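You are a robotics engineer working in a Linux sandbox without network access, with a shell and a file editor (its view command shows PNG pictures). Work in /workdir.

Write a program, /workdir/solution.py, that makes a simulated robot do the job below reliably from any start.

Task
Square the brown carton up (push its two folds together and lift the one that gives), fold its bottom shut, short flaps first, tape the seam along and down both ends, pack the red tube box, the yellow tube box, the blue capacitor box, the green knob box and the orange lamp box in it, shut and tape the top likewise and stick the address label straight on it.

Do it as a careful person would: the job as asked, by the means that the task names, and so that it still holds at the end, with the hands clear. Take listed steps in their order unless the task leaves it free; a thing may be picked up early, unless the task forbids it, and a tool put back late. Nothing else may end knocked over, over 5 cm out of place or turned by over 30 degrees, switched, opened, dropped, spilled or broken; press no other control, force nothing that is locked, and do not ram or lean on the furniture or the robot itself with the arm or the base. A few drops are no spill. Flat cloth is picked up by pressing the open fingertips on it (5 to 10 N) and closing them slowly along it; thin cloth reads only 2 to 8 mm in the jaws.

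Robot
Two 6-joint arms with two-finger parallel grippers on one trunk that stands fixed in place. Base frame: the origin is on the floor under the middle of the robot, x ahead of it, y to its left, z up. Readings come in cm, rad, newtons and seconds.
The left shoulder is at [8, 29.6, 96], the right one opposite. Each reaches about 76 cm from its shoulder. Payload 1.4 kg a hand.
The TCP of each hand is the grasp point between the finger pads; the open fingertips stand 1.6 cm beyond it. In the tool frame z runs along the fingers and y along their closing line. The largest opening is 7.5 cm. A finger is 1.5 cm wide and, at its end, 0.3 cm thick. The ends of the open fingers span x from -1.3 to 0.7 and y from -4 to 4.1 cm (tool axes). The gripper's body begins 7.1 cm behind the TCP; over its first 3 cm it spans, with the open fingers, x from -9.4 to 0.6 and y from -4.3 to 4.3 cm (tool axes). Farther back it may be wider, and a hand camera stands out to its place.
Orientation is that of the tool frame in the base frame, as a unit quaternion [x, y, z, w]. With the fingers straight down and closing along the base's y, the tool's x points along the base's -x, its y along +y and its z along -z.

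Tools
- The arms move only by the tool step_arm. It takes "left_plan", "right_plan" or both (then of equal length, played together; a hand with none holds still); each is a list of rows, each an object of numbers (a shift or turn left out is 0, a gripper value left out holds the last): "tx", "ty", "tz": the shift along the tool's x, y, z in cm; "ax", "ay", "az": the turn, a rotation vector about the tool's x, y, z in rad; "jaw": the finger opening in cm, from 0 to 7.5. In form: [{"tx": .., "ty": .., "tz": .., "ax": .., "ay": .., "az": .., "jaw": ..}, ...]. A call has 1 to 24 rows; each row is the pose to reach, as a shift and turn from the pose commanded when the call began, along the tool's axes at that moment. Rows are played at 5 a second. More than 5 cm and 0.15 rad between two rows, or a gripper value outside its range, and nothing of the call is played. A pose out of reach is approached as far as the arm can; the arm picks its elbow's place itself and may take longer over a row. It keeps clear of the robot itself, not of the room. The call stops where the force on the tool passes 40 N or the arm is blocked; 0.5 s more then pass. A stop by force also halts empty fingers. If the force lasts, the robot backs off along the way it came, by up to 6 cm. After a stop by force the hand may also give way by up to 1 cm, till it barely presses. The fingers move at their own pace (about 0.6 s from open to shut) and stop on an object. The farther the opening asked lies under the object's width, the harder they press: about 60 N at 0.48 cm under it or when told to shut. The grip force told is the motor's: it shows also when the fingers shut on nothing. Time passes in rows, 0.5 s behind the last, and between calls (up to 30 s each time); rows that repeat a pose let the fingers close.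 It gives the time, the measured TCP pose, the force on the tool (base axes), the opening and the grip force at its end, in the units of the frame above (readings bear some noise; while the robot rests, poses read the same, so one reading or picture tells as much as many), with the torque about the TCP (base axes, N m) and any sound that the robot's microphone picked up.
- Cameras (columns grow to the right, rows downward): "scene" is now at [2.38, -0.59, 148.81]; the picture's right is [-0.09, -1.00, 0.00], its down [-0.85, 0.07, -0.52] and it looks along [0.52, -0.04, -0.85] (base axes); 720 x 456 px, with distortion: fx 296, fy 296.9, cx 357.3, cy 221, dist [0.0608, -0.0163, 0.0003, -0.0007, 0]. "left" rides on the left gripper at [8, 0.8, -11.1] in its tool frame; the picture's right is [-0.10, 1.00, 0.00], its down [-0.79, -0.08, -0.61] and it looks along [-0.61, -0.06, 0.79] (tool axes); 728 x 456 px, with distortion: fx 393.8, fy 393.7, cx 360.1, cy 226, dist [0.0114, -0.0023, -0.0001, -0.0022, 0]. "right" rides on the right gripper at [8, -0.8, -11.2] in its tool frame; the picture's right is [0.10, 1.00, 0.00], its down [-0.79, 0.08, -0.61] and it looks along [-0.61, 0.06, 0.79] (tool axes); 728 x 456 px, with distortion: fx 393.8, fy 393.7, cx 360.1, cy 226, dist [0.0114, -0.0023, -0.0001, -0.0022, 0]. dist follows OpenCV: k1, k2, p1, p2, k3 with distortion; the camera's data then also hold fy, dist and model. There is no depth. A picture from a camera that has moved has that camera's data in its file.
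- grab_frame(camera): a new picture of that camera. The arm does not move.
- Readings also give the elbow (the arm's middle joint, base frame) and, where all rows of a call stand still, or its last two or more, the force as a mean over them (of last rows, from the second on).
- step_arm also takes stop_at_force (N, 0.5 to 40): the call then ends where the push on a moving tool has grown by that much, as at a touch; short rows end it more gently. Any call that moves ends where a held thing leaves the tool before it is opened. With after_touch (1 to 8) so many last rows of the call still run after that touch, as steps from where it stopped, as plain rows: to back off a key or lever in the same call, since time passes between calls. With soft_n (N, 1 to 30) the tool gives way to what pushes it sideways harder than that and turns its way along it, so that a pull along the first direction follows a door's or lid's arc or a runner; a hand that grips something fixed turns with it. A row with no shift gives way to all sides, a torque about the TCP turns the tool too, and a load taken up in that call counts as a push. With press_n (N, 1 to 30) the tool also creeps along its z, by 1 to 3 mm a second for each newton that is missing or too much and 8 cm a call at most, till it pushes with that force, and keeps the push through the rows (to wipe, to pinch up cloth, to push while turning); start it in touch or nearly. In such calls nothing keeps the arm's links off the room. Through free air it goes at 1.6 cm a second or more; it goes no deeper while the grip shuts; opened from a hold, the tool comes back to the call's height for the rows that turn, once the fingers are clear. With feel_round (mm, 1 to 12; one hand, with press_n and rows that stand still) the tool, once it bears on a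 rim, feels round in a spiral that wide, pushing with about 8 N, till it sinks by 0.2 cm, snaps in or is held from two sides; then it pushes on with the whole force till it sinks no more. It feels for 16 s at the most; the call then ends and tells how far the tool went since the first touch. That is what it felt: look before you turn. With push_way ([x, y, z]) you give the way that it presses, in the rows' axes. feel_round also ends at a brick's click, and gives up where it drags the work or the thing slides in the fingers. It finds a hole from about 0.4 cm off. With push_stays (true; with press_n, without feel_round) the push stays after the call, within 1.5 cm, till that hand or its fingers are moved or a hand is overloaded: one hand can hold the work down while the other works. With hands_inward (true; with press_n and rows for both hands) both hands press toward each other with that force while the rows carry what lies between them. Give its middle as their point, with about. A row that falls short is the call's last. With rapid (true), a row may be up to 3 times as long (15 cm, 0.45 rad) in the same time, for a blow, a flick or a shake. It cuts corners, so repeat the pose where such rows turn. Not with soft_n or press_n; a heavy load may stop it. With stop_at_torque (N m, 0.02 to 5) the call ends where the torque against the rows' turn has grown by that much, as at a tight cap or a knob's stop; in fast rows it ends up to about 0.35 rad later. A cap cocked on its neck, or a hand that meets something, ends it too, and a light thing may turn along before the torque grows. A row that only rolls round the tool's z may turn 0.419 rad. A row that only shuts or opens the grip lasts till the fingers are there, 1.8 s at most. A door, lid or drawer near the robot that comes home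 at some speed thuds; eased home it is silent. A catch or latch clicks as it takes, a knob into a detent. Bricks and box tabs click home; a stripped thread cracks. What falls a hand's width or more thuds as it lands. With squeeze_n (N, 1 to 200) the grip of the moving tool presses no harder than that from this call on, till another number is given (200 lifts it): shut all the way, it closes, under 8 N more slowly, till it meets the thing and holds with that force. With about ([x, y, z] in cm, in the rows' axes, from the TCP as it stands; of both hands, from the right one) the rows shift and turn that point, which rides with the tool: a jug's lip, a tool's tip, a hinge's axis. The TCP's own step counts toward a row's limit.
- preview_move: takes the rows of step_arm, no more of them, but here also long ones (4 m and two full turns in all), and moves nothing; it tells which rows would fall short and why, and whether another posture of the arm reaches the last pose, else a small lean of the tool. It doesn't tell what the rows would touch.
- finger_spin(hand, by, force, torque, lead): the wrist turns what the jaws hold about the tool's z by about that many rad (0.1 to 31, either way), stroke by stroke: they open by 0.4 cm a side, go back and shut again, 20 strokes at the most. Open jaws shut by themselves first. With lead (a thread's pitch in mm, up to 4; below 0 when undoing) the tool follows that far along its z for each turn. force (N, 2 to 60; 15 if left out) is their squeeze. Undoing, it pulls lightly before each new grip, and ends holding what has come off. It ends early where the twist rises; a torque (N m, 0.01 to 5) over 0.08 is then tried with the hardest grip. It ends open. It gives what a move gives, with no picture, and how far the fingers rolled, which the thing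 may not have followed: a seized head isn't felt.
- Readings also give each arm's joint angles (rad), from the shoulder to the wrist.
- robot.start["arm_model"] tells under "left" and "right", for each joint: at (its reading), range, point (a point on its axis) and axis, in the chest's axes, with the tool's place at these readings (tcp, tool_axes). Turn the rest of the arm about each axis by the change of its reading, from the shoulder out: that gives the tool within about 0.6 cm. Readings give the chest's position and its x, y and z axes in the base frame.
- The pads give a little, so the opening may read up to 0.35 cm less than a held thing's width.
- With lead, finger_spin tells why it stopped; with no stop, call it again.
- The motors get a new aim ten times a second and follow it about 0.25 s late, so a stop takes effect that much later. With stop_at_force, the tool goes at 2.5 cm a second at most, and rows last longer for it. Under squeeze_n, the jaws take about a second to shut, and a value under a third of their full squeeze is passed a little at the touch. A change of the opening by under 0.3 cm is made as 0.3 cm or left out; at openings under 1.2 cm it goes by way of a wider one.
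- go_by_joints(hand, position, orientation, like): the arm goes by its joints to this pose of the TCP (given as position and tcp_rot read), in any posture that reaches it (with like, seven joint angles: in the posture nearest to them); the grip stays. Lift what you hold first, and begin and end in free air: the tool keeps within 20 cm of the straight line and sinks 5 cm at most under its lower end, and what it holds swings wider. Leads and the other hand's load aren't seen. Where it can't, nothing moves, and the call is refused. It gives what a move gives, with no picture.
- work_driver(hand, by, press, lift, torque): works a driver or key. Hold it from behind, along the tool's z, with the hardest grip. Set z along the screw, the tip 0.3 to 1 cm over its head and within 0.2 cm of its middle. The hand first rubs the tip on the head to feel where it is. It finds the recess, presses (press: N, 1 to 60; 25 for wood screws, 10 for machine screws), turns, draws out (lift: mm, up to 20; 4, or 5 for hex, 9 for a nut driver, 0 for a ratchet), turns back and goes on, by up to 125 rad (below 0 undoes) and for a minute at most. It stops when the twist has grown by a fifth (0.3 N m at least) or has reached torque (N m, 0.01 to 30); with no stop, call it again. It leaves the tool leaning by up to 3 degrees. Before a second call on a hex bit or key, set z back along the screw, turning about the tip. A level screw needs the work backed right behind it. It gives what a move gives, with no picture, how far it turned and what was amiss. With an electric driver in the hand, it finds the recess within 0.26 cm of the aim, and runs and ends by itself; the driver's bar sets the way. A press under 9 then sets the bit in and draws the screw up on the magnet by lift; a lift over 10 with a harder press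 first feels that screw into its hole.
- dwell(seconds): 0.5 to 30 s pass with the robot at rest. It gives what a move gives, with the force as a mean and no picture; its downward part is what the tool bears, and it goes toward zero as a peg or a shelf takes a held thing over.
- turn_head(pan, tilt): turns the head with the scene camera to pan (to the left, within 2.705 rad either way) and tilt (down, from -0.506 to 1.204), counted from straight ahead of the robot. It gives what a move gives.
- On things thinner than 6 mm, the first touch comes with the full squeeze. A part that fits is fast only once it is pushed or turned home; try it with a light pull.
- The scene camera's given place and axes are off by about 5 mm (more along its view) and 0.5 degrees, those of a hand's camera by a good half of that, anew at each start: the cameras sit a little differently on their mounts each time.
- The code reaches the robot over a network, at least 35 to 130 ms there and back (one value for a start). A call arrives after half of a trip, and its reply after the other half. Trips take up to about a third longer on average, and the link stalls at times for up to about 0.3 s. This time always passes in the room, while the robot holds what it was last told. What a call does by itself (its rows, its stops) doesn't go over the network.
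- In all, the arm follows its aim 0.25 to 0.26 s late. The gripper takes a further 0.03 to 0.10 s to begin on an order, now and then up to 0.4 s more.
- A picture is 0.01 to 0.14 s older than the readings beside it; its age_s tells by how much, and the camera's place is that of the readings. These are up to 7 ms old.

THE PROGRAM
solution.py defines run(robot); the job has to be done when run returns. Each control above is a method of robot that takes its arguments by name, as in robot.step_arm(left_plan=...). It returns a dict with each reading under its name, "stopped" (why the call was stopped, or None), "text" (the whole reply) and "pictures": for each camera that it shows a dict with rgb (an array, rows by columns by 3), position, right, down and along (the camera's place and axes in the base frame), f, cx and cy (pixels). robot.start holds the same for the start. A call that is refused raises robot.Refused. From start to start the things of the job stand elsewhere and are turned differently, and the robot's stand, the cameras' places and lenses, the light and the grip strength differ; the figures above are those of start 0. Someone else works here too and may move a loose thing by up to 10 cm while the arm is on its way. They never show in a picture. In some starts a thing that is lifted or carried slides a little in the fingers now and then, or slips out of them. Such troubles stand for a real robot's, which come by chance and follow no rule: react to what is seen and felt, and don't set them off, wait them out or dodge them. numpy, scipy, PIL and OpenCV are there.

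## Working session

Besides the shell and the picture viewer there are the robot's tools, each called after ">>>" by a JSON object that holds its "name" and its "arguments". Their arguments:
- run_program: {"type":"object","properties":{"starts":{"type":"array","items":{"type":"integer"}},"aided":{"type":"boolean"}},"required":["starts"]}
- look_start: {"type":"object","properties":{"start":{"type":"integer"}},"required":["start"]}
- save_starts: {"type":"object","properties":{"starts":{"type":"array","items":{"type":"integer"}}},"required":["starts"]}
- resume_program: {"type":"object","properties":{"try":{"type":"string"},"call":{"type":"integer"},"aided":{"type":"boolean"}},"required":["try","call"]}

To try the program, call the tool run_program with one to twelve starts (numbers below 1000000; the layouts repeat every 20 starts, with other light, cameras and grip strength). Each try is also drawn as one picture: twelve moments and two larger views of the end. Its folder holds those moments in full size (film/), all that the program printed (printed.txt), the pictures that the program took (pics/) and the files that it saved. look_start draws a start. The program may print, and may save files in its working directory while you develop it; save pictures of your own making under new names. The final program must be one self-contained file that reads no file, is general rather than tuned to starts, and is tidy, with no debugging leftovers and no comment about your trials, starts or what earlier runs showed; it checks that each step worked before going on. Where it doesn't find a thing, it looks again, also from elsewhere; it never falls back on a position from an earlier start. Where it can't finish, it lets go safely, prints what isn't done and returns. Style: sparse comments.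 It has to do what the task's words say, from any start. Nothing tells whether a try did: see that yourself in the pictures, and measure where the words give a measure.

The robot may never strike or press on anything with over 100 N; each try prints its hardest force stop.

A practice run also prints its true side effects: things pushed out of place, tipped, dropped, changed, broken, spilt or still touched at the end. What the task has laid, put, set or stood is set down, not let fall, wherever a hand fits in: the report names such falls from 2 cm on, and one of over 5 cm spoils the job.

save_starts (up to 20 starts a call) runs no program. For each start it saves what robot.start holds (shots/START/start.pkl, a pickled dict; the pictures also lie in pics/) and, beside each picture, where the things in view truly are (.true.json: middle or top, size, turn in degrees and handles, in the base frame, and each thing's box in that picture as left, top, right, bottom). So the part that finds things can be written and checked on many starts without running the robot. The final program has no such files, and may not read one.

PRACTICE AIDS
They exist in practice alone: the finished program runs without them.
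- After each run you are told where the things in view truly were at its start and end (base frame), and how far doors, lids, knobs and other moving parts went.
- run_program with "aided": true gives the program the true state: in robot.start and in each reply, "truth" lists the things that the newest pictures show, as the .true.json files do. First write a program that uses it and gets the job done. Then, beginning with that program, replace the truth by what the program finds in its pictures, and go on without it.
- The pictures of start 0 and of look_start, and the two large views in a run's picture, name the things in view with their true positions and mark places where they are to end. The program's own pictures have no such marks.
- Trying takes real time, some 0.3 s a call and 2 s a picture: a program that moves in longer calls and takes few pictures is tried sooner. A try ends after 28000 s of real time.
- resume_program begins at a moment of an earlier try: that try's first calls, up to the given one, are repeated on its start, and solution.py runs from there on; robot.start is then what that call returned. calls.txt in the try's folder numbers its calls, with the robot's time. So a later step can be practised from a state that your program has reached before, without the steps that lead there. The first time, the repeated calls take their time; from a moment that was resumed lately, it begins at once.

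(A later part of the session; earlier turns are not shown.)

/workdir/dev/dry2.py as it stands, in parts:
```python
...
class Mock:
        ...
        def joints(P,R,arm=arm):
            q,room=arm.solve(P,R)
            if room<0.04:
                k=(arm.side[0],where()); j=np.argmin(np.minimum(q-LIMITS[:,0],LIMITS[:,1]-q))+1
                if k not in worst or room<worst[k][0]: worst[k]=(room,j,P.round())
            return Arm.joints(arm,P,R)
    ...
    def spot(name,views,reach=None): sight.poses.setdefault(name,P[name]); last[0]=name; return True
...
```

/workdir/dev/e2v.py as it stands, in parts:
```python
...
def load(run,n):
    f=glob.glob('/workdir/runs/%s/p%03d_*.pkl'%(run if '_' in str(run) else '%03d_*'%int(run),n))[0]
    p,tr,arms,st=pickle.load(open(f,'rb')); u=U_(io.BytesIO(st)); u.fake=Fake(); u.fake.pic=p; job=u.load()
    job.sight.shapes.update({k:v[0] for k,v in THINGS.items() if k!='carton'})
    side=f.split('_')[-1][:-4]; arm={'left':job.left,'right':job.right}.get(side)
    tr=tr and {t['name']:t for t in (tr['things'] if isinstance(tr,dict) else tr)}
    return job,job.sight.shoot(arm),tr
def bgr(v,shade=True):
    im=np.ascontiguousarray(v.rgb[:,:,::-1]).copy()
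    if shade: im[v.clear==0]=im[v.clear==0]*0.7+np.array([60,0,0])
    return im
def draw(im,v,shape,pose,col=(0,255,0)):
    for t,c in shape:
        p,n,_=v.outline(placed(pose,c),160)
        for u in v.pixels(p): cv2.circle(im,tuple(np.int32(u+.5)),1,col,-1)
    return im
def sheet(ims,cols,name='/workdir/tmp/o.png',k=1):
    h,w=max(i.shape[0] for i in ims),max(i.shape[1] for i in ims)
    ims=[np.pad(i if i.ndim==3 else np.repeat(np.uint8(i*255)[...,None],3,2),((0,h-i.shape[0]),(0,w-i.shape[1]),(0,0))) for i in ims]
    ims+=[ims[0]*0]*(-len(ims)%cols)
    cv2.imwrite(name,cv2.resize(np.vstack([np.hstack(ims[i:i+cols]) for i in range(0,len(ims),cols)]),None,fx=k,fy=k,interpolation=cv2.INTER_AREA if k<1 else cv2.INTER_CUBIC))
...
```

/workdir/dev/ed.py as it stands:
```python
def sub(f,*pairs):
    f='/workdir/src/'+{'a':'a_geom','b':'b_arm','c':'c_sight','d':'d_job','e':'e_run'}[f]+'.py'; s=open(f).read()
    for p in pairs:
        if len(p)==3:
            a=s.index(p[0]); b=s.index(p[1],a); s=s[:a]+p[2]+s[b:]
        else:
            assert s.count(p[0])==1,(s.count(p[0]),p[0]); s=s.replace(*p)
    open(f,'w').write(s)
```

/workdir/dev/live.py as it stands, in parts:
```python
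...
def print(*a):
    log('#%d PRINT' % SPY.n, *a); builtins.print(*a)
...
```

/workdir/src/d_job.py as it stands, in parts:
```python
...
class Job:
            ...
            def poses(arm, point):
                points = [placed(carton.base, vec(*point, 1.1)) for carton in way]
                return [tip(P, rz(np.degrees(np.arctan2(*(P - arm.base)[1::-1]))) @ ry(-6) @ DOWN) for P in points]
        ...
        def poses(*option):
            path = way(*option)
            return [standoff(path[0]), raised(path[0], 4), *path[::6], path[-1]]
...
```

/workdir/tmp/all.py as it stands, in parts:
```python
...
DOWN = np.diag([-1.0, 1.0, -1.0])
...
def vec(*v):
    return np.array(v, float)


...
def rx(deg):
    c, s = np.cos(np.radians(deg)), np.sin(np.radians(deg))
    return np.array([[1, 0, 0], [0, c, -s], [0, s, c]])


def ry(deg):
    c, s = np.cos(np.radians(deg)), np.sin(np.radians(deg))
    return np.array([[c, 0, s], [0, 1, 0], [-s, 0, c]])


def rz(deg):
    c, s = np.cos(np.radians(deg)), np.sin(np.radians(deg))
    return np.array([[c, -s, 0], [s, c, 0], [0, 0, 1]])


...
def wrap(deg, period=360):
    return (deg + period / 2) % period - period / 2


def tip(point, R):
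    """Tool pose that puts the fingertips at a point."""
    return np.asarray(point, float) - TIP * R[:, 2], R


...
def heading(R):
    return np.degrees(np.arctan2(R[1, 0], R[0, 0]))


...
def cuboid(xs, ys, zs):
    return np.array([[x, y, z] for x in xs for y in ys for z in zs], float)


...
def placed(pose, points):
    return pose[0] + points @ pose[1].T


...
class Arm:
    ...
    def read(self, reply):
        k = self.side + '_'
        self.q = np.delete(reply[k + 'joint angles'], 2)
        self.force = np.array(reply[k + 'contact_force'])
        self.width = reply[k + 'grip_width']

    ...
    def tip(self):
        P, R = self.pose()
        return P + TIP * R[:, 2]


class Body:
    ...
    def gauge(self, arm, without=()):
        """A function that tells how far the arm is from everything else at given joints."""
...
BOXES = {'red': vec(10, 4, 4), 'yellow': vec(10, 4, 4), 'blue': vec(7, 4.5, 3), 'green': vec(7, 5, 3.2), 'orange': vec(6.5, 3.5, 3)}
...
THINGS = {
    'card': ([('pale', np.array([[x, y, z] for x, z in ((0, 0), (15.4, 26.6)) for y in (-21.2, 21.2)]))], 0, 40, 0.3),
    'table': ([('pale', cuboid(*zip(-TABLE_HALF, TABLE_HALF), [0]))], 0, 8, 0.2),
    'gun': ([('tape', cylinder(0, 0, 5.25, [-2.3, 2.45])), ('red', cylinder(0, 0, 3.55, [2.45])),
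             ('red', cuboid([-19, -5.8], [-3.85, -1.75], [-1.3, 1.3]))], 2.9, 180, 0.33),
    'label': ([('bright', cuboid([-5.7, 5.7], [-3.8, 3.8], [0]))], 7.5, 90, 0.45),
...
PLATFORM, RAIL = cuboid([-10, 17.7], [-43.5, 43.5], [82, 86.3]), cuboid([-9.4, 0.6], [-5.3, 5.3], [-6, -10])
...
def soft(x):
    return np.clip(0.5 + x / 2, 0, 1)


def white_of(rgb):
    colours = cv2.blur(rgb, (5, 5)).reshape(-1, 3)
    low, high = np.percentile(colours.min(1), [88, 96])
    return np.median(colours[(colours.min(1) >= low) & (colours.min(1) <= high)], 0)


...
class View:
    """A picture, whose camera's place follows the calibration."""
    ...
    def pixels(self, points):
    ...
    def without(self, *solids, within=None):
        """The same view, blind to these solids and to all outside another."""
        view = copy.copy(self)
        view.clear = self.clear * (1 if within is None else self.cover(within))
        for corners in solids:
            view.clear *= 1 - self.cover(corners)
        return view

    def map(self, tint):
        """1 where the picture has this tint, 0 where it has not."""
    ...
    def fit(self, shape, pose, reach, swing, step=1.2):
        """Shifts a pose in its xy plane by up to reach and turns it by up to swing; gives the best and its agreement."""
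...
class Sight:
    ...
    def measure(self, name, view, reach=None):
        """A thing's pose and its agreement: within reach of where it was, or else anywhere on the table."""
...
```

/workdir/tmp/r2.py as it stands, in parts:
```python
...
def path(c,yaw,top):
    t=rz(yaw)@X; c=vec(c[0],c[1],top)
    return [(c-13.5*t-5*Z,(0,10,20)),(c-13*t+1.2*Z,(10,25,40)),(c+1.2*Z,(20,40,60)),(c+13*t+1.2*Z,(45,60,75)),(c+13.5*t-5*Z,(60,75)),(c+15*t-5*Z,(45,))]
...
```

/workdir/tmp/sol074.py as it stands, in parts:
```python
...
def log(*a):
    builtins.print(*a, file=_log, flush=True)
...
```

View /workdir/tmp/o.png

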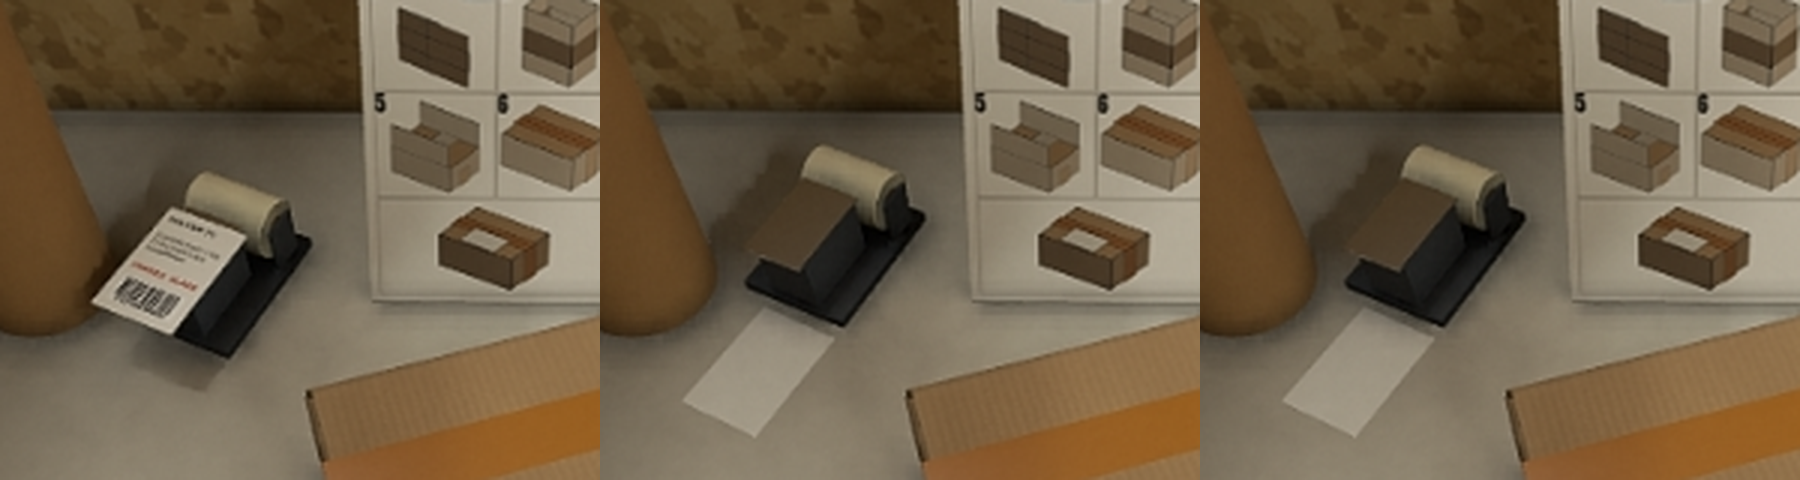

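```bash
cd /workdir && ls runs | grep -E "^07[5-9]" | tr '\n' ' '; cat > tmp/q11.py <<'EOF'
exec(open('/workdir/dev/e2v.py').read())
import json
from PIL import Image
job,v,tr=load('079_start13',769)
t=tr['address label']; T=(np.array(t['centre']),rz(t['yaw']+90))
print(T[0],heading(T[1]),job.poses['label'][0],heading(job.poses['label'][1]), job.poses['paper'][0])
pose,sc=job.sight.measure('label',v); print(pose[0]-T[0],heading(pose[1]),sc)
ims=[]
for n in ('007','789','791'):
    p=json.load(open(f'/workdir/runs/081_start113/pics/{n}_scene.json')); p['rgb']=np.array(Image.open(f'/workdir/runs/081_start113/pics/{n}_scene.png').convert('RGB'))
    cam=job.sight.cameras[None]; cam.skew[:]=0; cam.white=white_of(p['rgb']); print(cam.white)
    job.body.robot.pic=p
    w=View(p,cam).without(PLATFORM)
    pose,sc=job.sight.measure('label',w); print(n,pose[0]-T[0],heading(pose[1]),sc, w.fit(THINGS['label'][0],T,2,5,0.5))
    im=bgr(w); draw(im,w,THINGS['label'][0],pose)
    u=w.pixels(T[0]).astype(int)
    ims+=[im[u[1]-45:u[1]+45,u[0]-50:u[0]+50],w.map('bright')[u[1]-45:u[1]+45,u[0]-50:u[0]+50]]
sheet(ims,4,k=3.2)
EOF
python3 tmp/q11.py
```

```text
075_start18 076_start0 076_start1 076_start11 076_start13 076_start14 076_start15 076_start16 076_start17 076_start18 076_start2 076_start7 076_start8 077_start14 078_start17 079_start1 079_start13 079_start14 079_start15 079_start16 079_start2 079_start4 079_start5 079_start6 079_start7 079_start8 079_start9 [59.5 25.1 81.5] -25.000000000000004 [59.35 25.1  81.5 ] -24.700772995806915 [63.93 38.74 74.  ]
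[-0.1  0.   0. ] -25.236048450775915 0.7750630416463039
[168. 159. 141.]
007 [ 5.6 -1.9  0. ] -25.66426881475111 0.5572632290200435 ((array([60.59, 25.36, 81.5 ]), array([[ 0.91,  0.42,  0.  ],
       [-0.42,  0.91,  0.  ],
       [ 0.  ,  0.  ,  1.  ]])), np.float64(0.9399764007063363))
[177. 169. 149.]
789 [ 5.65 -1.87  0.  ] -25.34310354176971 0.5221575602120176 ((array([60.59, 25.36, 81.5 ]), array([[ 0.91,  0.41,  0.  ],
       [-0.41,  0.91,  0.  ],
       [ 0.  ,  0.  ,  1.  ]])), np.float64(0.8942528334639505))
[177. 169. 149.]
791 [ 5.65 -1.86  0.  ] -25.34310354176971 0.5219770234596889 ((array([60.59, 25.36, 81.5 ]), array([[ 0.91,  0.41,  0.  ],
       [-0.41,  0.91,  0.  ],
       [ 0.  ,  0.  ,  1.  ]])), np.float64(0.8948720937334601))
```

View /workdir/tmp/o.png

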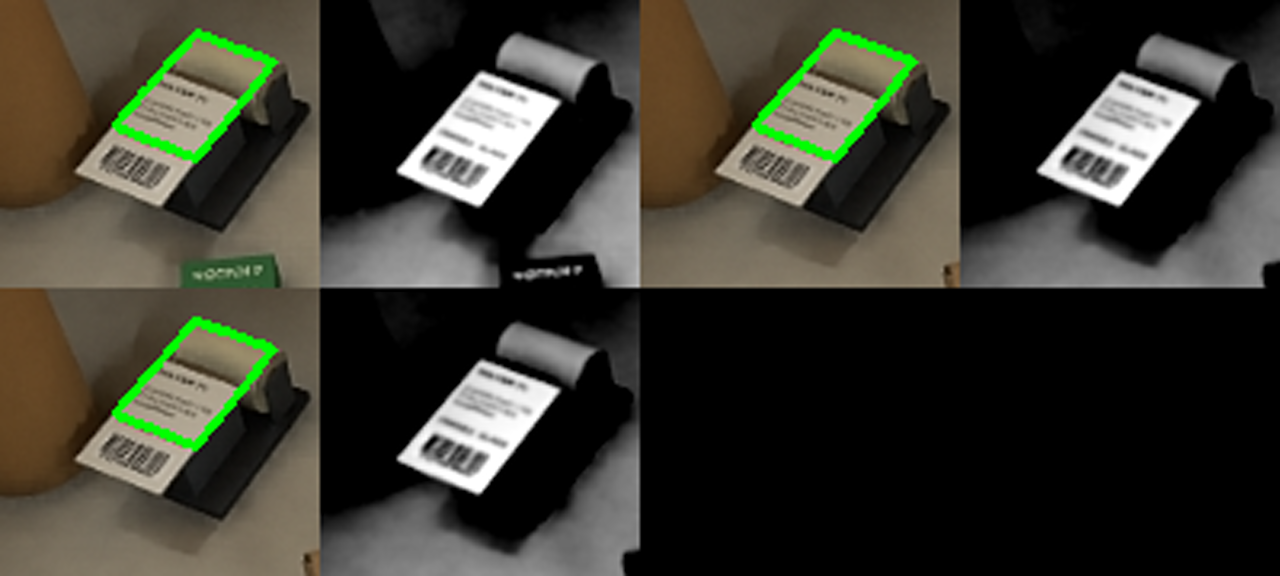

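```bash
cd /workdir && cp -r src old/src_ctx11 && python3 - <<'EOF'
import sys; sys.path.insert(0,'dev')
from ed import sub
sub('c',("view.fit(shape, pose, 4, 10, 0.5) if name == 'label'","view.fit(shape, pose, 9, 12, 0.5) if name == 'label'"))
EOF
ls shots | tr '\n' ' '; cat > tmp/q12.py <<'EOF'
exec(open('/workdir/dev/e2v.py').read())
import json,re,time
from PIL import Image
job,v,tr=load('079_start13',769)
TR={}
for f in glob.glob('/workdir/shots/*/pics/*.true.json'):
    s=int(f.split('/')[-3])%20; t=json.load(open(f)); t=t['things'] if isinstance(t,dict) else t
    for x in t:
        if x['name']=='address label': TR[s]=x
print(sorted(TR))
seen=set()
for d in sorted(glob.glob('/workdir/runs/*_start*'),reverse=True):
    s=int(d.split('start')[1])
    if s in seen or s%20 not in TR: continue
    fs=[f for f in sorted(glob.glob(d+'/pics/*_scene.json')) if 0<int(os.path.basename(f)[:3])<12]
    if not fs: continue
    seen.add(s)
    p=json.load(open(fs[0])); p['rgb']=np.array(Image.open(fs[0][:-4]+'png').convert('RGB'))
    cam=job.sight.cameras[None]; cam.skew[:]=0; cam.white=white_of(p['rgb'])
    w=View(p,cam).without(PLATFORM); job.sight.poses={}
    for n in ('card','table'): job.sight.spot(n,[w])
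    t=TR[s%20]; t0=time.time(); pose,sc=job.sight.measure('label',w)
    print(s,pose[0]-t['centre'],round(wrap(heading(pose[1])-t['yaw']-90,180),1),round(sc,2),'%.1fs'%(time.time()-t0))
EOF
python3 tmp/q12.py
```

```text
0 1 10 11 12 13 14 15 16 17 18 19 2 3 4 5 6 7 8 9 [0, 1, 2, 3, 4, 5, 6, 7, 8, 9, 10, 11, 12, 13, 14, 15, 16, 17, 18, 19]
119 [0.85 0.16 0.  ] 0.3 0.91 0.4s
118 [-0.06 -0.41  0.  ] 0.0 0.9 0.4s
117 [-0.13 -0.31  0.  ] 0.3 0.89 0.4s
115 [ 46.01 -68.28   0.  ] -37.0 0.44 0.4s
113 [1.1  0.28 0.  ] 0.3 0.94 0.4s
112 [-0.19  0.37  0.  ] -0.3 0.86 0.4s
111 [0.5 0.  0. ] -0.4 0.91 0.4s
110 [0.26 0.27 0.  ] -0.7 0.88 0.4s
105 [0.04 0.36 0.  ] 1.1 0.9 0.4s
103 [-0.71  1.3   0.  ] 0.6 0.91 0.4s
102 [-1.31 -0.43  0.  ] -0.0 0.85 0.4s
100 [-0.36 -0.17  0.  ] 0.6 0.93 0.4s
5 [0.43 0.59 0.  ] 0.7 0.89 0.4s
3 [-0.15 -0.57  0.  ] -0.1 0.92 0.4s
2 [-0.55  0.12  0.  ] 1.4 0.88 0.4s
19 [-0.22  0.26  0.  ] 0.3 0.91 0.4s
17 [0.07 0.44 0.  ] 0.3 0.87 0.4s
13 [1.06 0.45 0.  ] 1.0 0.91 0.4s
12 [ 1.7  -1.08  0.  ] -0.7 0.87 0.4s
11 [-1.04 -0.63  0.  ] -0.4 0.89 0.4s
10 [-0.31  0.01  0.  ] 0.0 0.92 0.4s
0 [0.01 0.07 0.  ] 1.0 0.9 0.4s
9 [-0.52 -0.63  0.  ] 0.2 0.83 0.4s
8 [0.87 0.72 0.  ] 0.4 0.84 0.4s
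7 [-0.19  0.37  0.  ] -0.6 0.87 0.4s
6 [ 0.69 -0.66  0.  ] -1.1 0.88 0.4s
4 [0.29 0.6  0.  ] 0.4 0.83 0.4s
16 [-0.39 -0.23  0.  ] 0.0 0.89 0.4s
15 [1.61 0.34 0.  ] 0.4 0.89 0.4s
14 [ 0.18 -0.69  0.  ] -0.3 0.89 0.4s
1 [0.36 0.13 0.  ] 0.4 0.86 0.4s
18 [-1.12  0.37  0.  ] 0.0 0.89 0.4s
```

```bash
cd /workdir && for r in 079_start1 079_start5 079_start9 079_start16; do echo == $r; grep stick_label runs/$r/where.txt | grep -v peel | tail -21 | sed -e 's/  */ /g' | cut -c1-200 | awk 'NR%5==2||NR%5==3||NR%5==4' | head -12; done
```

```text
== 079_start1
857 2175 stick_label:1783 L [35. 2.2 81.4] e[-0.2 0.4 -0.5] f[-6. 5. 1.] w5.98 R [36.3 -5.8 84.9] e[ 0.8 -0.6 0.1] f[-5. -4. 1.] w0.00
858 2176 stick_label:1779 L [35. 2.1 81.5] e[-0.2 0.3 -0.4] f[-4. 5. 1.] w5.98 R [36. -5.8 86.1] e[ 0.5 -0.6 -0.1] f[ 0. -0. -4.] w0.00
859 2178 stick_label:1779 L [35. 2.1 81.5] e[-0.2 0.3 -0.5] f[-4. 4. 0.] w5.98 R [ 36.4 -16.2 86.5] e[-0. -0.1 0.3] f[ 8. 2. -0.] w0.00
862 2183 stick_label:1782 L [34.4 3.3 80.6] e[-0.9 1.4 -1.3] f[-3. 6. 2.] w5.98 R [ 34.9 -10.1 84.7] e[ 1.7 -4.1 -0. ] f[ -2. -11. 12.] w0.00
863 2184 stick_label:1783 L [34.6 3.1 80.8] e[-0.6 1.3 -1.2] f[-2. 3. 2.] w5.98 R [34.3 -7.2 84.9] e[ 1.1 -1.3 0.1] f[-3. -4. 1.] w0.00
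864 2185 stick_label:1779 L [34.8 2.8 80.9] e[-0.5 1. -1. ] f[-1. 3. 2.] w5.98 R [34. -6.4 86.3] e[ 0.8 -0.5 0. ] f[ 1. -1. -3.] w0.00
867 2189 stick_label:1781 L [34.8 2.8 80.9] e[-0.4 1. -1. ] f[-2. 6. 2.] w5.98 R [ 41. -14.9 84.7] e[ 0. -0.3 -0.1] f[ 2. -1. 11.] w0.00
868 2192 stick_label:1782 L [34.6 3.2 80.7] e[-0.6 1.4 -1.3] f[-3. 5. 2.] w5.98 R [39.4 -8. 84.7] e[ 1.6 -3.5 -0. ] f[ -2. -10. 4.] w0.00
869 2193 stick_label:1783 L [34.7 3.1 80.8] e[-0.5 1.2 -1.2] f[-3. 2. 2.] w5.98 R [38.7 -5.1 84.9] e[ 0.9 -0.6 0.2] f[-5. -4. 0.] w0.00
872 2200 stick_label/look/rest:877 L [ 40.3 26.5 114. ] e[ 2.1 -3.5 -3.4] f[ 0. -1. -5.] w5.98 R [38.4 -5.1 89.8] e[ 0.6 -0.6 0. ] f[ 1. -1. -3.] w0.00
873 2202 stick_label/look/rest:877 L [ 37.5 30.1 118.1] e[-0.7 0.1 0.6] f[-1. -1. -5.] w5.98 R [38.4 -5.1 89.9] e[ 0.6 -0.6 0.1] f[ 2. 0. -2.] w0.00
874 2207 stick_label/look/rest:877 L [ 37.4 30.2 118. ] e[-0.7 0.2 0.5] f[-0. -1. -4.] w5.98 R [ 39.8 -27. 114.9] e[ 2.1 3.1 -2.8] f[2. 1. 4.] w0.00
== 079_start5
== 079_start9
862 2191 stick_label:1783 L [35.1 9.1 81.6] e[ 0.2 0.3 -0.4] f[-4. 3. 1.] w6.00 R [36.2 1.4 84.9] e[ 0.8 -0.4 0.1] f[-5. -7. 0.] w0.00
863 2192 stick_label:1779 L [35.1 9.1 81.6] e[ 0.2 0.3 -0.4] f[-5. 3. 1.] w6.00 R [35.9 1.4 85.8] e[ 0.5 -0.4 -0.5] f[ 0. -0. -4.] w0.00
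864 2194 stick_label:1779 L [35.2 9.1 81.6] e[ 0.2 0.2 -0.4] f[-4. 2. 1.] w6.00 R [36.4 -9.1 86.2] e[-0. -0.1 -0. ] f[ 6. 3. -1.] w0.00
867 2199 stick_label:1782 L [35.2 9. 81.6] e[ 0.3 0.2 -0.3] f[-5. 4. 1.] w6.00 R [34. -0.3 84.8] e[ 0.9 -1.4 0. ] f[ -4. -10. 10.] w0.00
868 2200 stick_label:1783 L [35.2 9.1 81.6] e[ 0.3 0.3 -0.3] f[-3. 3. 1.] w6.00 R [34. 0.4 84.8] e[ 0.9 -0.6 0.1] f[-4. -5. 1.] w0.00
869 2201 stick_label:1779 L [35.2 9.1 81.6] e[ 0.3 0.3 -0.3] f[-4. 2. 1.] w6.00 R [33.8 0.8 86. ] e[ 0.7 -0.2 -0.3] f[-0. -0. -5.] w0.00
872 2205 stick_label:1781 L [35.3 9. 81.7] e[ 0.3 0.2 -0.3] f[-6. 5. 2.] w6.00 R [40.8 -7.7 84.6] e[-0.2 -0.2 -0.1] f[-2. -0. 10.] w0.00
873 2208 stick_label:1782 L [35.4 9. 81.7] e[ 0.4 0.2 -0.3] f[-4. 4. 2.] w6.00 R [38.5 1.1 84.8] e[ 0.9 -1.5 0. ] f[ -5. -10. 11.] w0.00
874 2209 stick_label:1783 L [35.4 9. 81.7] e[ 0.4 0.2 -0.3] f[-2. 2. 1.] w6.00 R [38.4 2.1 84.9] e[ 0.7 -0.5 0.1] f[-4. -6. 1.] w0.00
877 2217 stick_label/look/rest:877 L [ 38.7 28.6 116. ] e[ 0.9 -1.4 -1.8] f[ 1. -0. -4.] w6.00 R [38.1 2.3 89.8] e[ 0.4 -0.3 0. ] f[ 1. -0. -4.] w0.00
878 2218 stick_label/look/rest:877 L [ 37.4 30. 118.5] e[-0.4 -0.1 0.7] f[-0. -1. -4.] w6.00 R [38.1 2.3 89.8] e[ 0.4 -0.3 0. ] f[-0. -0. -3.] w0.00
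879 2223 stick_label/look/rest:877 L [ 37.4 30.1 118.4] e[-0.4 0. 0.7] f[-0. -1. -4.] w6.00 R [ 42. -22.6 112.5] e[ 4.1 7.5 -4.8] f[2. 1. 5.] w0.00
== 079_start16
855 2196 stick_label:1783 L [35.5 9.2 81.4] e[ 0.2 0.5 -0.5] f[-3. 4. 1.] w5.99 R [36.6 1.3 84.7] e[ 0.7 -0.5 -0.1] f[-5. -6. 0.] w0.00
856 2197 stick_label:1779 L [35.6 9.2 81.4] e[ 0.2 0.4 -0.5] f[-4. 4. 2.] w5.99 R [36.5 1.8 86.1] e[ 0.6 0. -0.1] f[ 1. 0. -4.] w0.00
857 2199 stick_label:1779 L [35.6 9.2 81.5] e[ 0.2 0.4 -0.5] f[-3. 4. 3.] w5.99 R [37. -9.3 86.2] e[-0.2 -0.2 -0.1] f[ 6. 3. -1.] w0.00
860 2204 stick_label:1782 L [35.2 9.7 80.9] e[-0.1 0.9 -1. ] f[-4. 6. 1.] w5.99 R [35.4 -2.8 84.4] e[ 1.7 -3.8 -0.3] f[ -2. -12. 10.] w0.00
861 2205 stick_label:1783 L [35.5 9.6 81. ] e[ 0.1 0.9 -0.9] f[-4. 3. 1.] w5.99 R [34.4 0.5 84.7] e[ 0.7 -0.5 -0.1] f[-4. -3. -0.] w0.00
862 2206 stick_label:1779 L [35.6 9.6 81.1] e[ 0.3 0.8 -0.8] f[-3. 3. 1.] w5.99 R [33.9 0.6 85.8] e[ 0.2 -0.4 -0.4] f[-0. -0. -4.] w0.00
865 2210 stick_label:1781 L [35.6 9.5 81.2] e[ 0.3 0.7 -0.8] f[-3. 6. 2.] w5.99 R [41.6 -7.5 84.4] e[-0.1 -0. -0.3] f[1. 0. 9.] w0.00
866 2213 stick_label:1782 L [35.1 9.9 80.7] e[-0.2 1.1 -1.2] f[-4. 6. 2.] w5.99 R [40. -0.2 84.5] e[ 1.8 -2.8 -0.2] f[ -3. -11. 9.] w0.00
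867 2214 stick_label:1783 L [35.5 9.6 81. ] e[ 0.2 0.8 -0.9] f[-2. 2. 1.] w5.99 R [38.9 2.4 84.8] e[ 0.7 -0.2 0. ] f[-4. -4. 1.] w0.00
870 2222 stick_label/look/rest:877 L [ 38.9 28.5 115.6] e[ 1. -1.6 -1.9] f[ 0. -1. -4.] w5.99 R [38.4 2.2 89.8] e[ 0.2 -0.4 0. ] f[ 0. 0. -3.] w0.00
871 2223 stick_label/look/rest:877 L [ 37.5 30. 118.7] e[-0.4 -0. 1.1] f[ 1. -2. -4.] w5.99 R [38.4 2.2 89.9] e[ 0.3 -0.4 0.2] f[ 2. -0. -4.] w0.00
872 2228 stick_label/look/rest:877 L [ 37.4 30.1 118.6] e[-0.5 0. 1. ] f[ 0. -1. -4.] w5.99 R [ 42.7 -22.7 111.9] e[ 4.1 7.2 -4.3] f[3. 1. 6.] w0.00
```

```bash
cd /workdir && python3 - <<'EOF'
import sys; sys.path.insert(0,'dev')
from ed import sub
sub('c',("1.4 if name in BOXES else 2","1.4 if name in (*BOXES, 'label') else 2"),("7.5, 90, 0.45)","7.5, 90, 0.62)"))
EOF
python3 tmp/q12.py | awk '{print $1, $(NF-1), $NF}' | tr '\n' ';'; python3 tmp/q12.py | grep -E "^115|^113"; python3 - <<'EOF'
import re,os
for s in (115,112,118):
    L=[l.split() for l in open(f'/workdir/runs/081_start{s}/calls.txt')]
    pics=sorted(f[:-4] for f in os.listdir(f'/workdir/runs/081_start{s}/pics') if f.endswith('png') and not f.startswith('000'))
    g=[l for l in L if l[3]=='grab_frame']
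    print(s,' '.join(f"{l[0]}@{float(l[1]):.0f}:{p.split('_')[0]}{p.split('_')[1][0]}" for l,p in zip(g,pics)))
    print([ (l[0],l[3]) for l in L if l[3] in('dwell','go_by_joints')])
EOF
```

```text
[0, 18, 19];119 0.91 0.9s;118 0.9 0.8s;117 0.89 0.9s;115 0.44 0.9s;113 0.94 0.9s;112 0.86 0.9s;111 0.91 1.0s;110 0.88 0.9s;105 0.9 0.9s;103 0.9 0.9s;102 0.85 0.9s;100 0.93 0.9s;5 0.89 0.9s;3 0.92 1.0s;2 0.88 0.9s;19 0.91 1.0s;17 0.86 1.0s;13 0.91 1.0s;12 0.87 0.9s;11 0.89 1.0s;10 0.92 1.0s;0 0.9 0.9s;9 0.82 0.9s;8 0.83 0.9s;7 0.87 0.9s;6 0.89 0.9s;4 0.83 0.9s;16 0.89 0.9s;15 0.88 1.0s;14 0.89 0.9s;1 0.86 0.9s;18 0.89 0.9s;115 [ 46.01 -68.29   0.  ] -37.2 0.44 0.9s
113 [1.07 0.23 0.  ] 0.6 0.94 0.9s
115 6@15:008s 10@25:013l 13@34:017l 15@39:020l 18@48:024l 21@55:028l 24@62:032l 30@78:040r 33@87:044r 35@92:047r 38@100:051r 41@108:055r 44@115:059r 51@146:069r 72@186:094r 74@190:096r 81@200:1018s 94@230:104s 101@241:119l 114@266:127s 121@277:141l 134@305:149s 141@315:163r 152@341:171s 156@349:183s 163@359:187l 188@420:194s 189@422:221s 190@423:222s 200@453:223s 201@455:234s 202@456:235s 212@487:236s 213@488:247s 214@489:248s 224@520:249s 225@521:260s 226@523:261s 243@558:262s 244@559:280s 267@629:281s 283@687:306s 298@744:323s 310@783:339s 335@846:351s 346@886:377s 356@924:388s 391@1014:398s 397@1029:434s 407@1051:440r 431@1116:450r 434@1123:475r 444@1155:478s 455@1197:488s 464@1230:499s 475@1257:508s 485@1279:519r 510@1346:529r 513@1353:555r 525@1392:558s 541@1449:570s 555@1507:586s 560@1517:600s 581@1562:605l 604@1613:626l 626@1661:650r 650@1716:672l 669@1754:697r 682@1810:716s 695@1850:729s 726@1933:742s 732@1948:773s 742@1971:779r 767@2041:789r 770@2048:815r 781@2081:818s 792@2121:829s 801@2154:840s 812@2182:849s 822@2206:860r 847@2276:870r 850@2283:896r 856@2300:899s 870@2328:905r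 871@2329:919s 877@2344:920s 895@2376:926r 896@2376:944s 897@2377:945s 910@2419:946s 925@2453:959s 969@2529:974s
[('183', 'go_by_joints'), ('231', 'go_by_joints'), ('261', 'dwell'), ('292', 'dwell'), ('678', 'dwell'), ('864', 'dwell')]
112 6@16:008s 10@25:013l 13@34:017l 15@39:020l 18@48:024l 21@55:028l 24@62:032l 30@77:040r 33@86:044r 35@91:047r 38@100:051r 41@107:055r 44@114:059r 51@143:069r 71@182:092r 78@191:100s 92@222:116l 99@232:124s 112@256:138l 119@266:146s 133@299:162l 140@309:169s 150@328:180l 157@337:187s 168@359:199s 185@402:218s 186@402:219s 208@470:243s 223@528:260s 238@587:277s 250@626:290s 259@663:300s 291@748:334s 297@764:340r 307@785:350r 331@847:376r 334@854:379s 344@886:389s 355@929:400s 364@961:409s 375@999:420s 387@1030:432r 397@1051:442r 421@1114:468r 424@1122:471s 436@1160:483s 447@1195:494s 462@1253:509s 475@1310:522s 480@1319:527l 501@1363:548l 505@1376:552s 508@1387:555l 519@1406:566s 524@1417:571l 531@1426:578s 542@1447:589l 562@1486:609l 582@1527:630l 605@1579:653r 624@1619:673s 639@1675:688s 652@1716:701s 684@1798:733s 690@1814:739r 700@1836:749r 725@1903:775r 728@1911:778s 738@1942:788s 749@1983:799s 758@2015:808s 771@2055:821s 783@2087:833r 797@2115:847s 803@2131:853r 813@2154:863r 838@2221:888r 841@2229:892s 847@2245:898r 865@2275:916s 866@2275:917s 867@2275:918s 880@2317:931s 894@2347:945s 939@2422:990s
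[('202', 'dwell'), ('232', 'dwell'), ('633', 'dwell'), ('791', 'dwell'), ('864', 'go_by_joints')]
118 5@14:007s 9@24:012l 12@33:016l 14@38:019l 17@46:023l 20@54:027l 23@61:031l 29@76:039r 32@85:043r 34@90:046r 37@99:050r 40@106:054r 43@114:058r 49@142:066r 69@180:090r 76@190:098s 89@217:1020s 96@227:113l 106@244:120s 113@254:131l 126@280:139s 133@289:153l 144@317:161s 162@362:173s 163@362:193s 167@374:194s 179@399:198l 183@410:211s 195@435:215l 199@445:228s 201@448:232l 203@450:234l 213@474:236l 217@484:247s 219@487:251l 221@489:253l 223@492:255l 226@501:257l 229@511:261s 233@522:264l 237@533:268s 239@535:272l 241@537:274l 251@560:276l 256@571:287s 258@573:292l 265@584:294l 300@684:301s 304@692:338s 306@695:342l 308@697:344l 315@708:346l 339@782:353s 354@841:378s 366@881:394s 398@967:406s 404@982:439s 414@1003:445r 438@1066:455r 441@1074:480r 451@1107:484s 462@1149:494s 471@1180:505s 482@1219:514s 494@1250:525s 504@1271:537r 528@1334:547r 531@1341:572r 543@1379:575s 554@1415:587s 569@1472:598s 582@1531:613s 587@1541:626s 608@1584:631l 628@1627:652l 648@1666:673l 671@1713:693l 690@1753:717r 705@1809:736s 718@1850:751s 750@1932:764s 756@1947:796s 766@1969:802r 791@2037:812r 794@2045:838r 804@2077:841s 815@2119:851s 824@2151:862s 837@2190:871s 849@2222:884s 859@2244:896r 884@2311:906r 887@2320:932r 893@2334:935s 911@2365:941r 912@2365:959s 913@2366:960s 927@2394:961s 972@2472:975s
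[('293', 'dwell'), ('348', 'dwell'), ('699', 'dwell')]
```

```bash
cd /workdir && python3 -c "
from PIL import Image
r='runs/081_start115/'
ims=[Image.open(r+'pics/'+n+'_scene.png').convert('RGB').crop((110,60,610,360)) for n in ('008','194','222','235','248','261','280','281','306')]
W,H=500,300
s=Image.new('RGB',(3*W,3*H))
for k,i in enumerate(ims): s.paste(i,((k%3)*W,(k//3)*H))
s.save('tmp/o.png')"; sed -n 163,262p runs/081_start115/calls.txt | awk '{printf "%s:%.1f%s ", $1, $2-p, ($4=="step_arm"?"":$4); p=$2}'; echo; grep -n "REACH\|PRINT" runs/07[69]_start15/log.txt runs/07[69]_start8/log.txt runs/07[69]_start1/log.txt | cut -c1-220; grep -h "carton flat" runs/07[69]_start15/log.txt | tail -8 | cut -c1-120
```

```text
163:359.0grab_frame 164:6.1 165:1.6 166:0.9 167:1.0 168:1.6 169:1.0 170:1.7 171:5.0 172:4.4 173:5.5 174:2.0 175:4.0 176:5.5 177:1.4 178:0.8 179:0.8 180:0.9 181:0.8 182:1.6 183:0.9go_by_joints 184:1.4 185:5.5 186:5.4 187:1.4 188:0.2grab_frame 189:1.1grab_frame 190:1.2grab_frame 191:6.4 192:1.8 193:5.5 194:1.7 195:1.4 196:1.4 197:5.4 198:5.5 199:1.4 200:0.2grab_frame 201:1.2grab_frame 202:1.2grab_frame 203:6.5 204:1.8 205:5.5 206:1.6 207:1.4 208:1.6 209:5.5 210:5.4 211:1.4 212:0.2grab_frame 213:1.2grab_frame 214:1.2grab_frame 215:6.5 216:1.9 217:5.4 218:1.8 219:1.5 220:1.4 221:5.4 222:5.6 223:1.4 224:0.1grab_frame 225:1.3grab_frame 226:1.2grab_frame 227:6.5 228:1.5 229:1.4 230:3.6 231:0.9go_by_joints 232:1.2 233:0.8 234:0.9 235:1.2 236:1.6 237:2.0 238:1.4 239:1.2 240:5.7 241:1.4 242:4.0 243:0.1grab_frame 244:0.6grab_frame 245:5.9 246:2.2 247:5.4 248:1.1 249:1.0 250:0.8 251:0.9 252:0.8 253:1.8 254:1.4 255:2.3 256:5.4 257:0.9 258:5.0 259:1.9 260:5.0 261:10.6dwell 262:5.5 
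runs/076_start15/log.txt:138:#796 PRINT Stopped: stopped in row 1 (left hand): the arm was blocked (hand on something outside); the commanded pose is now the measured one
runs/079_start15/log.txt:139:#888 PRINT Stopped: the label is not straight on the carton
runs/076_start8/log.txt:52:#337 PRINT Trying again: the tape does not take on the seam
runs/076_start8/log.txt:83:#475 PRINT Trying again: stopped in row 10 (right hand): the held thing left the tool; the commanded pose is now the measured one
runs/076_start8/log.txt:95:#508 PRINT Trying again: the gun is nowhere to be seen
runs/076_start8/log.txt:107:#539 PRINT Trying again: the gun is nowhere to be seen
runs/076_start8/log.txt:119:#570 PRINT Trying again: the gun is nowhere to be seen
runs/076_start8/log.txt:131:#601 PRINT Trying again: the gun is nowhere to be seen
runs/076_start8/log.txt:133:#602 PRINT Stopped: the tape does not hold
runs/079_start8/log.txt:150:#922 PRINT Done.
runs/076_start1/log.txt:135:#712 PRINT Stopped: stopped in row 18 (left hand): the arm was blocked (forearm on something outside); the commanded pose is now the measured one
runs/079_start1/log.txt:147:#876 PRINT Done.
#150   carton flat 2 [31.5 -5.7 -5.6] moved [0. 0. 0.] 0.63 err [-0.4  0.   0.4] z 74.2 tilt 0 btf=0 bw=178
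#168   carton flat 2 [32.7 -4.6  0.7] moved [0.2 0.4 0.7] 0.67 err [-0.3  0.1  0.7] z 74.2 tilt 0 btf=0 bw=178
#169   carton flat 2 [32.7 -4.6  0.7] moved [0. 0. 0.] 0.67 err [-0.3  0.1  0.7] z 74.2 tilt 0 btf=0 bw=178
#216   carton flat 95 [33.8 -3.1  2.3] moved [1.1 1.5 1.6] 0.69 err [ 0.1 -0.4  0.3] z 74.2 tilt 0 bbf=0 btf=0 bw=87 ltf
#151   carton flat 2 [31.5 -5.6 -5.6] moved [0. 0. 0.] 0.63 err [-0.4  0.1  0.4] z 74.2 tilt 0 btf=0 bw=178
#168   carton flat 2 [32.6 -4.6  1.5] moved [0.1 0.4 1.5] 0.67 err [-0.4  0.1  0.5] z 74.2 tilt 0 bbf=0 btf=0 bw=178
#169   carton flat 2 [32.6 -4.6  1.5] moved [0. 0. 0.] 0.68 err [-0.4  0.1  0.5] z 74.2 tilt 0 bbf=0 btf=0 bw=178
#213   carton flat 95 [34.1 -2.7  2.8] moved [1.5 1.9 1.3] 0.70 err [ 0.1 -0.4 -0.2] z 74.2 tilt 0 bbf=0 btf=0 bw=87 lw=
```

View /workdir/tmp/o.png

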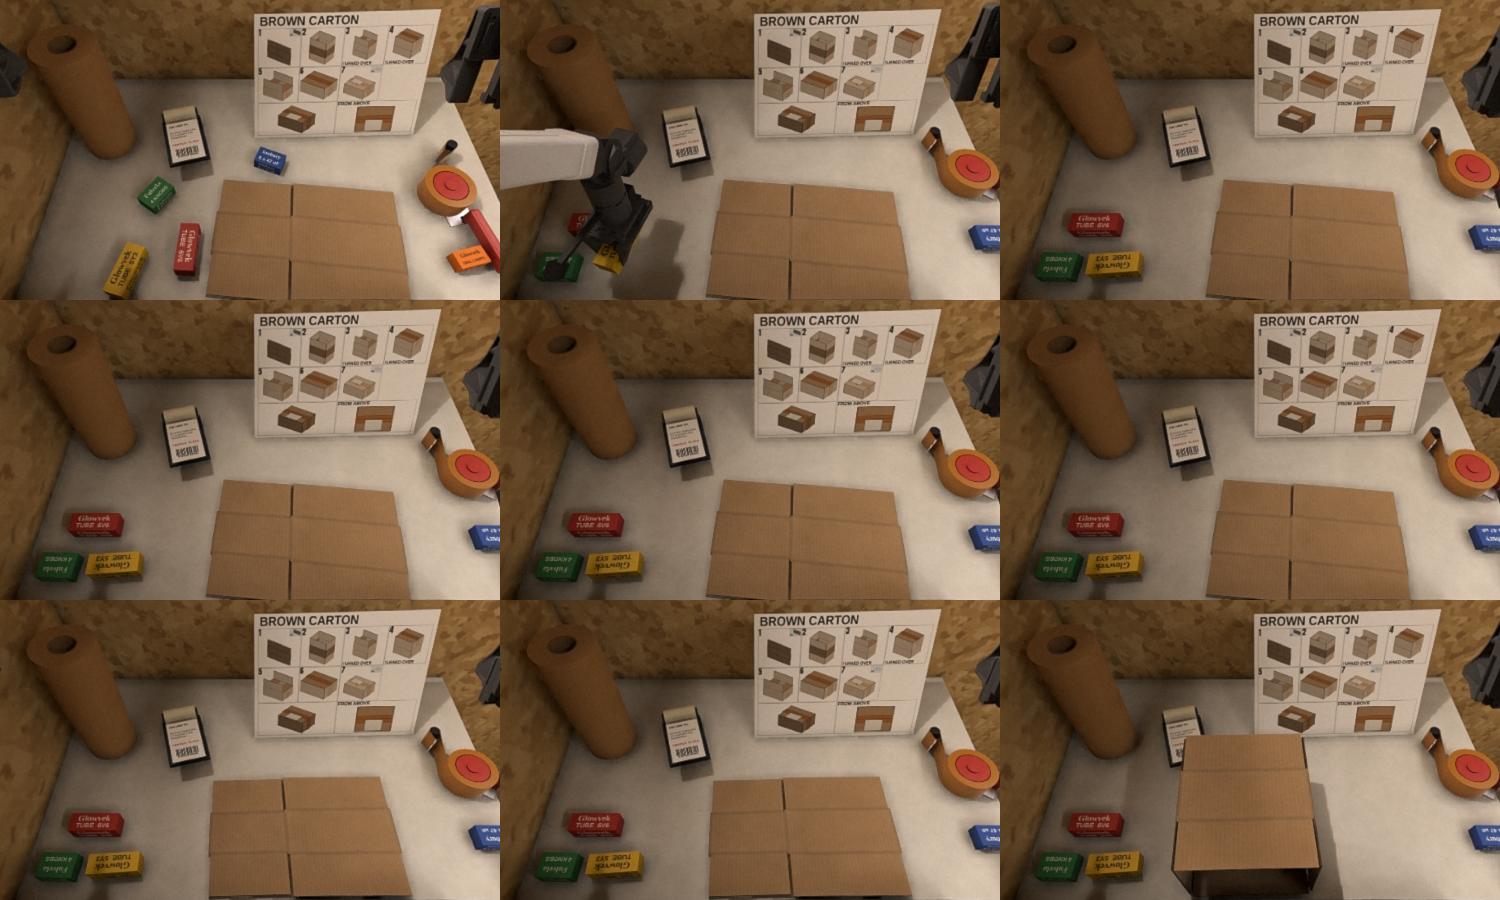

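```bash
cd /workdir && cat > tmp/q13.py <<'EOF'
exec(open('/workdir/dev/e2v.py').read())
job,v,tr=load('079_start15',169)
b=job.body
for arm in job.arms: arm.offset[:]=0; arm.bias[:]=0
for x in (28,29,30,31,32,33,34):
    o=[]
    for yaw in (-5,0,5):
        G=rz(yaw)@rx(30)@ry(-10)@DOWN; job.right.width=1.3; job.left.width=0
        g=b.gauge(job.right,set(job.room)-{'platform'})
        o+=[g(job.right.joints(*tip(vec(x,-34.5,74.5+z),G))) for z in (3.8,0)]
        G=rz(yaw)@rx(-35)@ry(-10)@DOWN
        g=b.gauge(job.left,set(job.room)-{'platform'})
        o+=[g(job.left.joints(*tip(vec(x,7,74+z),G))) for z in (0,)]
    print(x,np.array(o))
EOF
python3 tmp/q13.py; for r in runs/07[69]_start*; do n=$(grep -n "push_folds" $r/log.txt | head -1 | cut -d: -f1); echo -n "$r "; head -$n $r/log.txt | grep "carton flat" | tail -1 | cut -c15-60; done
```

```text
28 [ 0.2  -3.56 -2.43  0.2  -3.08 -3.08  0.2  -2.51 -3.64]
29 [ 0.2  -2.56 -1.43  0.21 -2.08 -2.08  0.32 -1.51 -2.64]
30 [ 0.31 -1.56 -0.43  0.48 -1.08 -1.08  0.78 -0.51 -1.64]
31 [ 0.75 -0.56  0.57  1.05 -0.08 -0.08  1.45  0.49 -0.64]
32 [1.41 0.44 1.57 1.78 0.92 0.92 2.24 1.49 0.36]
33 [2.2  1.44 2.57 2.61 1.92 1.92 3.11 2.49 1.36]
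34 [3.06 2.44 3.57 3.49 2.92 2.92 4.01 3.49 2.36]
runs/076_start0 flat 2 [38.7 -0.1 -2.9] moved [0. 0. 0.] 0.87 
runs/076_start1 flat 2 [37.3  0.2  4.1] moved [ 0.  -0.1 -0.1]
runs/076_start11 flat 2 [37.7  0.3 -0.8] moved [0. 0. 0.] 0.84 
runs/076_start13 flat 2 [38.4 -0.  -2.7] moved [-0.  -0.1  0. ]
runs/076_start14 flat 2 [38.3 -0.4  0.9] moved [ 0.   0.  -0.1]
runs/076_start15 flat 2 [32.7 -4.6  0.7] moved [0. 0. 0.] 0.67 
runs/076_start16 flat 2 [37.7 -0.3 -0.4] moved [0. 0. 0.] 0.85 
runs/076_start17 flat 2 [37.7 -0.1  2.1] moved [0.  0.  0.1] 0.
runs/076_start18 flat 2 [37.6  0.3  1.2] moved [0. 0. 0.] 0.87 
runs/076_start2 flat 2 [38.5 -1.   0.1] moved [0.  0.  0.1] 0.
runs/076_start7 flat 2 [38.6 -1.3  0.8] moved [-0.  -0.   0.1]
runs/076_start8 flat 2 [33.2  0.2  1.5] moved [-0.1 -0.   0.1]
runs/079_start1 flat 2 [37.2  0.4  4.3] moved [0. 0. 0.] 0.90 
runs/079_start13 flat 2 [38.5 -0.4 -2.5] moved [0. 0. 0.] 0.87 
runs/079_start14 flat 2 [38.2 -0.6  1.4] moved [-0.  -0.   0.1]
runs/079_start15 flat 2 [32.6 -4.6  1.5] moved [0. 0. 0.] 0.68 
runs/079_start16 flat 2 [37.7  0.1 -0.4] moved [0. 0. 0.] 0.86 
runs/079_start2 runs/079_start4 flat 2 [37.7  0.2  0.7] moved [0. 0. 0.] 0.91 
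runs/079_start5 flat 2 [37.4 -0.1  4. ] moved [0. 0. 0.] 0.76 
runs/079_start6 flat 2 [37.6  0.3 -0.1] moved [-0. -0.  0.] 0.
runs/079_start7 flat 2 [38.6 -1.4  0.5] moved [ 0. -0.  0.] 0.
runs/079_start8 flat 2 [33.3  0.2  2.5] moved [0. 0. 0.] 0.70 
runs/079_start9 flat 2 [38.1 -0.1  2. ] moved [0. 0. 0.] 0.78 
```

```bash
cd /workdir && cat > tmp/q14.py <<'EOF'
exec(open('/workdir/dev/e2v.py').read())
import json,re,time
from PIL import Image
job,v,tr=load('079_start13',769)
TR={}
for f in glob.glob('/workdir/shots/*/pics/*.true.json'):
    s=int(f.split('/')[-3])%20; t=json.load(open(f)); t=t['things'] if isinstance(t,dict) else t
    for x in t:
        if x['name']=='address label': TR[s]=x
seen=set(); rows=[]
def maps(w):
    rgb = cv2.GaussianBlur(w.rgb.astype(np.float32), (0, 0), 0.7)
    r, g, b = np.moveaxis(np.log((rgb + 4) / (w.camera.white + 4)), -1, 0)
    top=cv2.blur(cv2.dilate(b,np.ones((41,41))),(15,15))
    return [soft((b+0.4)/0.4), soft((b-np.maximum(top,-0.9)+0.4)/0.3), soft((b-np.maximum(top,-0.9)+0.3)/0.2)]
for d in sorted(glob.glob('/workdir/runs/*_start*'),reverse=True):
    s=int(d.split('start')[1])
    if s in seen or s%20 not in TR: continue
    fs=[f for f in sorted(glob.glob(d+'/pics/*_scene.json')) if 0<int(os.path.basename(f)[:3])<12]
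    if not fs: continue
    seen.add(s)
    p=json.load(open(fs[0])); p['rgb']=np.array(Image.open(fs[0][:-4]+'png').convert('RGB'))
    cam=job.sight.cameras[None]; cam.skew[:]=0; cam.white=white_of(p['rgb'])
    w=View(p,cam).without(PLATFORM); job.sight.poses={}
    for n in ('card','table'): job.sight.spot(n,[w])
    t=TR[s%20]; T=(np.array(t['centre']),rz(t['yaw']+90)); o=[]
    for m in maps(w):
        w.maps['bright']=m
        pose,sc=job.sight.measure('label',w)
        f=job.sight.measure('label',w.without(placed(T,cuboid([-7,12],[-6,6],[0,-7]))))[1]
        o+=[np.linalg.norm(pose[0]-T[0]),sc,f]
    print(s,np.array(o),flush=True)
EOF
python3 tmp/q14.py
```

```text
119 [0.84 0.91 0.4  0.93 0.9  0.54 1.02 0.86 0.54]
118 [0.42 0.9  0.44 0.42 0.95 0.55 0.42 0.94 0.57]
117 [0.31 0.89 0.45 0.31 0.93 0.54 0.31 0.92 0.55]
115 [82.34  0.44  0.44 82.36  0.48  0.48 82.33  0.5   0.5 ]
113 [1.1  0.94 0.44 1.15 0.92 0.46 1.1  0.87 0.44]
112 [0.37 0.86 0.39 0.44 0.89 0.54 0.3  0.87 0.57]
111 [0.48 0.91 0.45 0.54 0.91 0.54 0.57 0.88 0.56]
110 [0.4  0.88 0.4  0.4  0.9  0.54 0.4  0.87 0.56]
105 [0.35 0.9  0.43 0.36 0.91 0.54 0.36 0.88 0.55]
103 [1.45 0.9  0.44 1.45 0.92 0.54 1.42 0.89 0.55]
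102 [ 1.38  0.85  0.47 74.68  0.55  0.55 74.64  0.58  0.58]
100 [0.43 0.93 0.45 0.42 0.94 0.54 0.43 0.92 0.55]
5 [0.73 0.89 0.42 0.76 0.9  0.53 0.76 0.88 0.54]
3 [0.57 0.92 0.47 0.57 0.92 0.55 0.58 0.89 0.57]
2 [0.62 0.88 0.43 0.59 0.9  0.55 0.59 0.87 0.58]
19 [0.3  0.91 0.52 0.36 0.89 0.54 0.36 0.85 0.55]
17 [0.43 0.86 0.44 0.43 0.92 0.54 0.43 0.92 0.4 ]
13 [1.2  0.91 0.43 1.2  0.92 0.54 1.21 0.89 0.56]
12 [1.99 0.87 0.39 2.   0.89 0.53 2.03 0.86 0.44]
11 [1.16 0.89 0.49 1.16 0.87 0.52 1.12 0.84 0.54]
10 [0.3  0.92 0.43 0.33 0.93 0.42 0.17 0.92 0.45]
0 [0.05 0.9  0.27 0.08 0.92 0.54 0.09 0.89 0.55]
9 [0.85 0.82 0.37 0.79 0.88 0.46 0.76 0.86 0.44]
8 [1.12 0.83 0.37 1.12 0.93 0.35 1.1  0.9  0.39]
7 [0.39 0.87 0.43 0.39 0.93 0.55 0.39 0.91 0.56]
6 [0.91 0.89 0.45 1.04 0.9  0.55 1.04 0.88 0.59]
4 [0.68 0.83 0.39 0.68 0.88 0.41 0.76 0.87 0.37]
16 [0.5  0.89 0.45 0.43 0.9  0.37 0.43 0.87 0.41]
15 [1.64 0.88 0.37 1.71 0.94 0.36 1.64 0.89 0.39]
14 [0.69 0.89 0.45 0.69 0.91 0.54 0.71 0.87 0.56]
1 [0.37 0.86 0.33 0.38 0.87 0.43 0.44 0.82 0.44]
18 [1.17 0.89 0.48 1.17 0.92 0.56 1.08 0.92 0.58]
```

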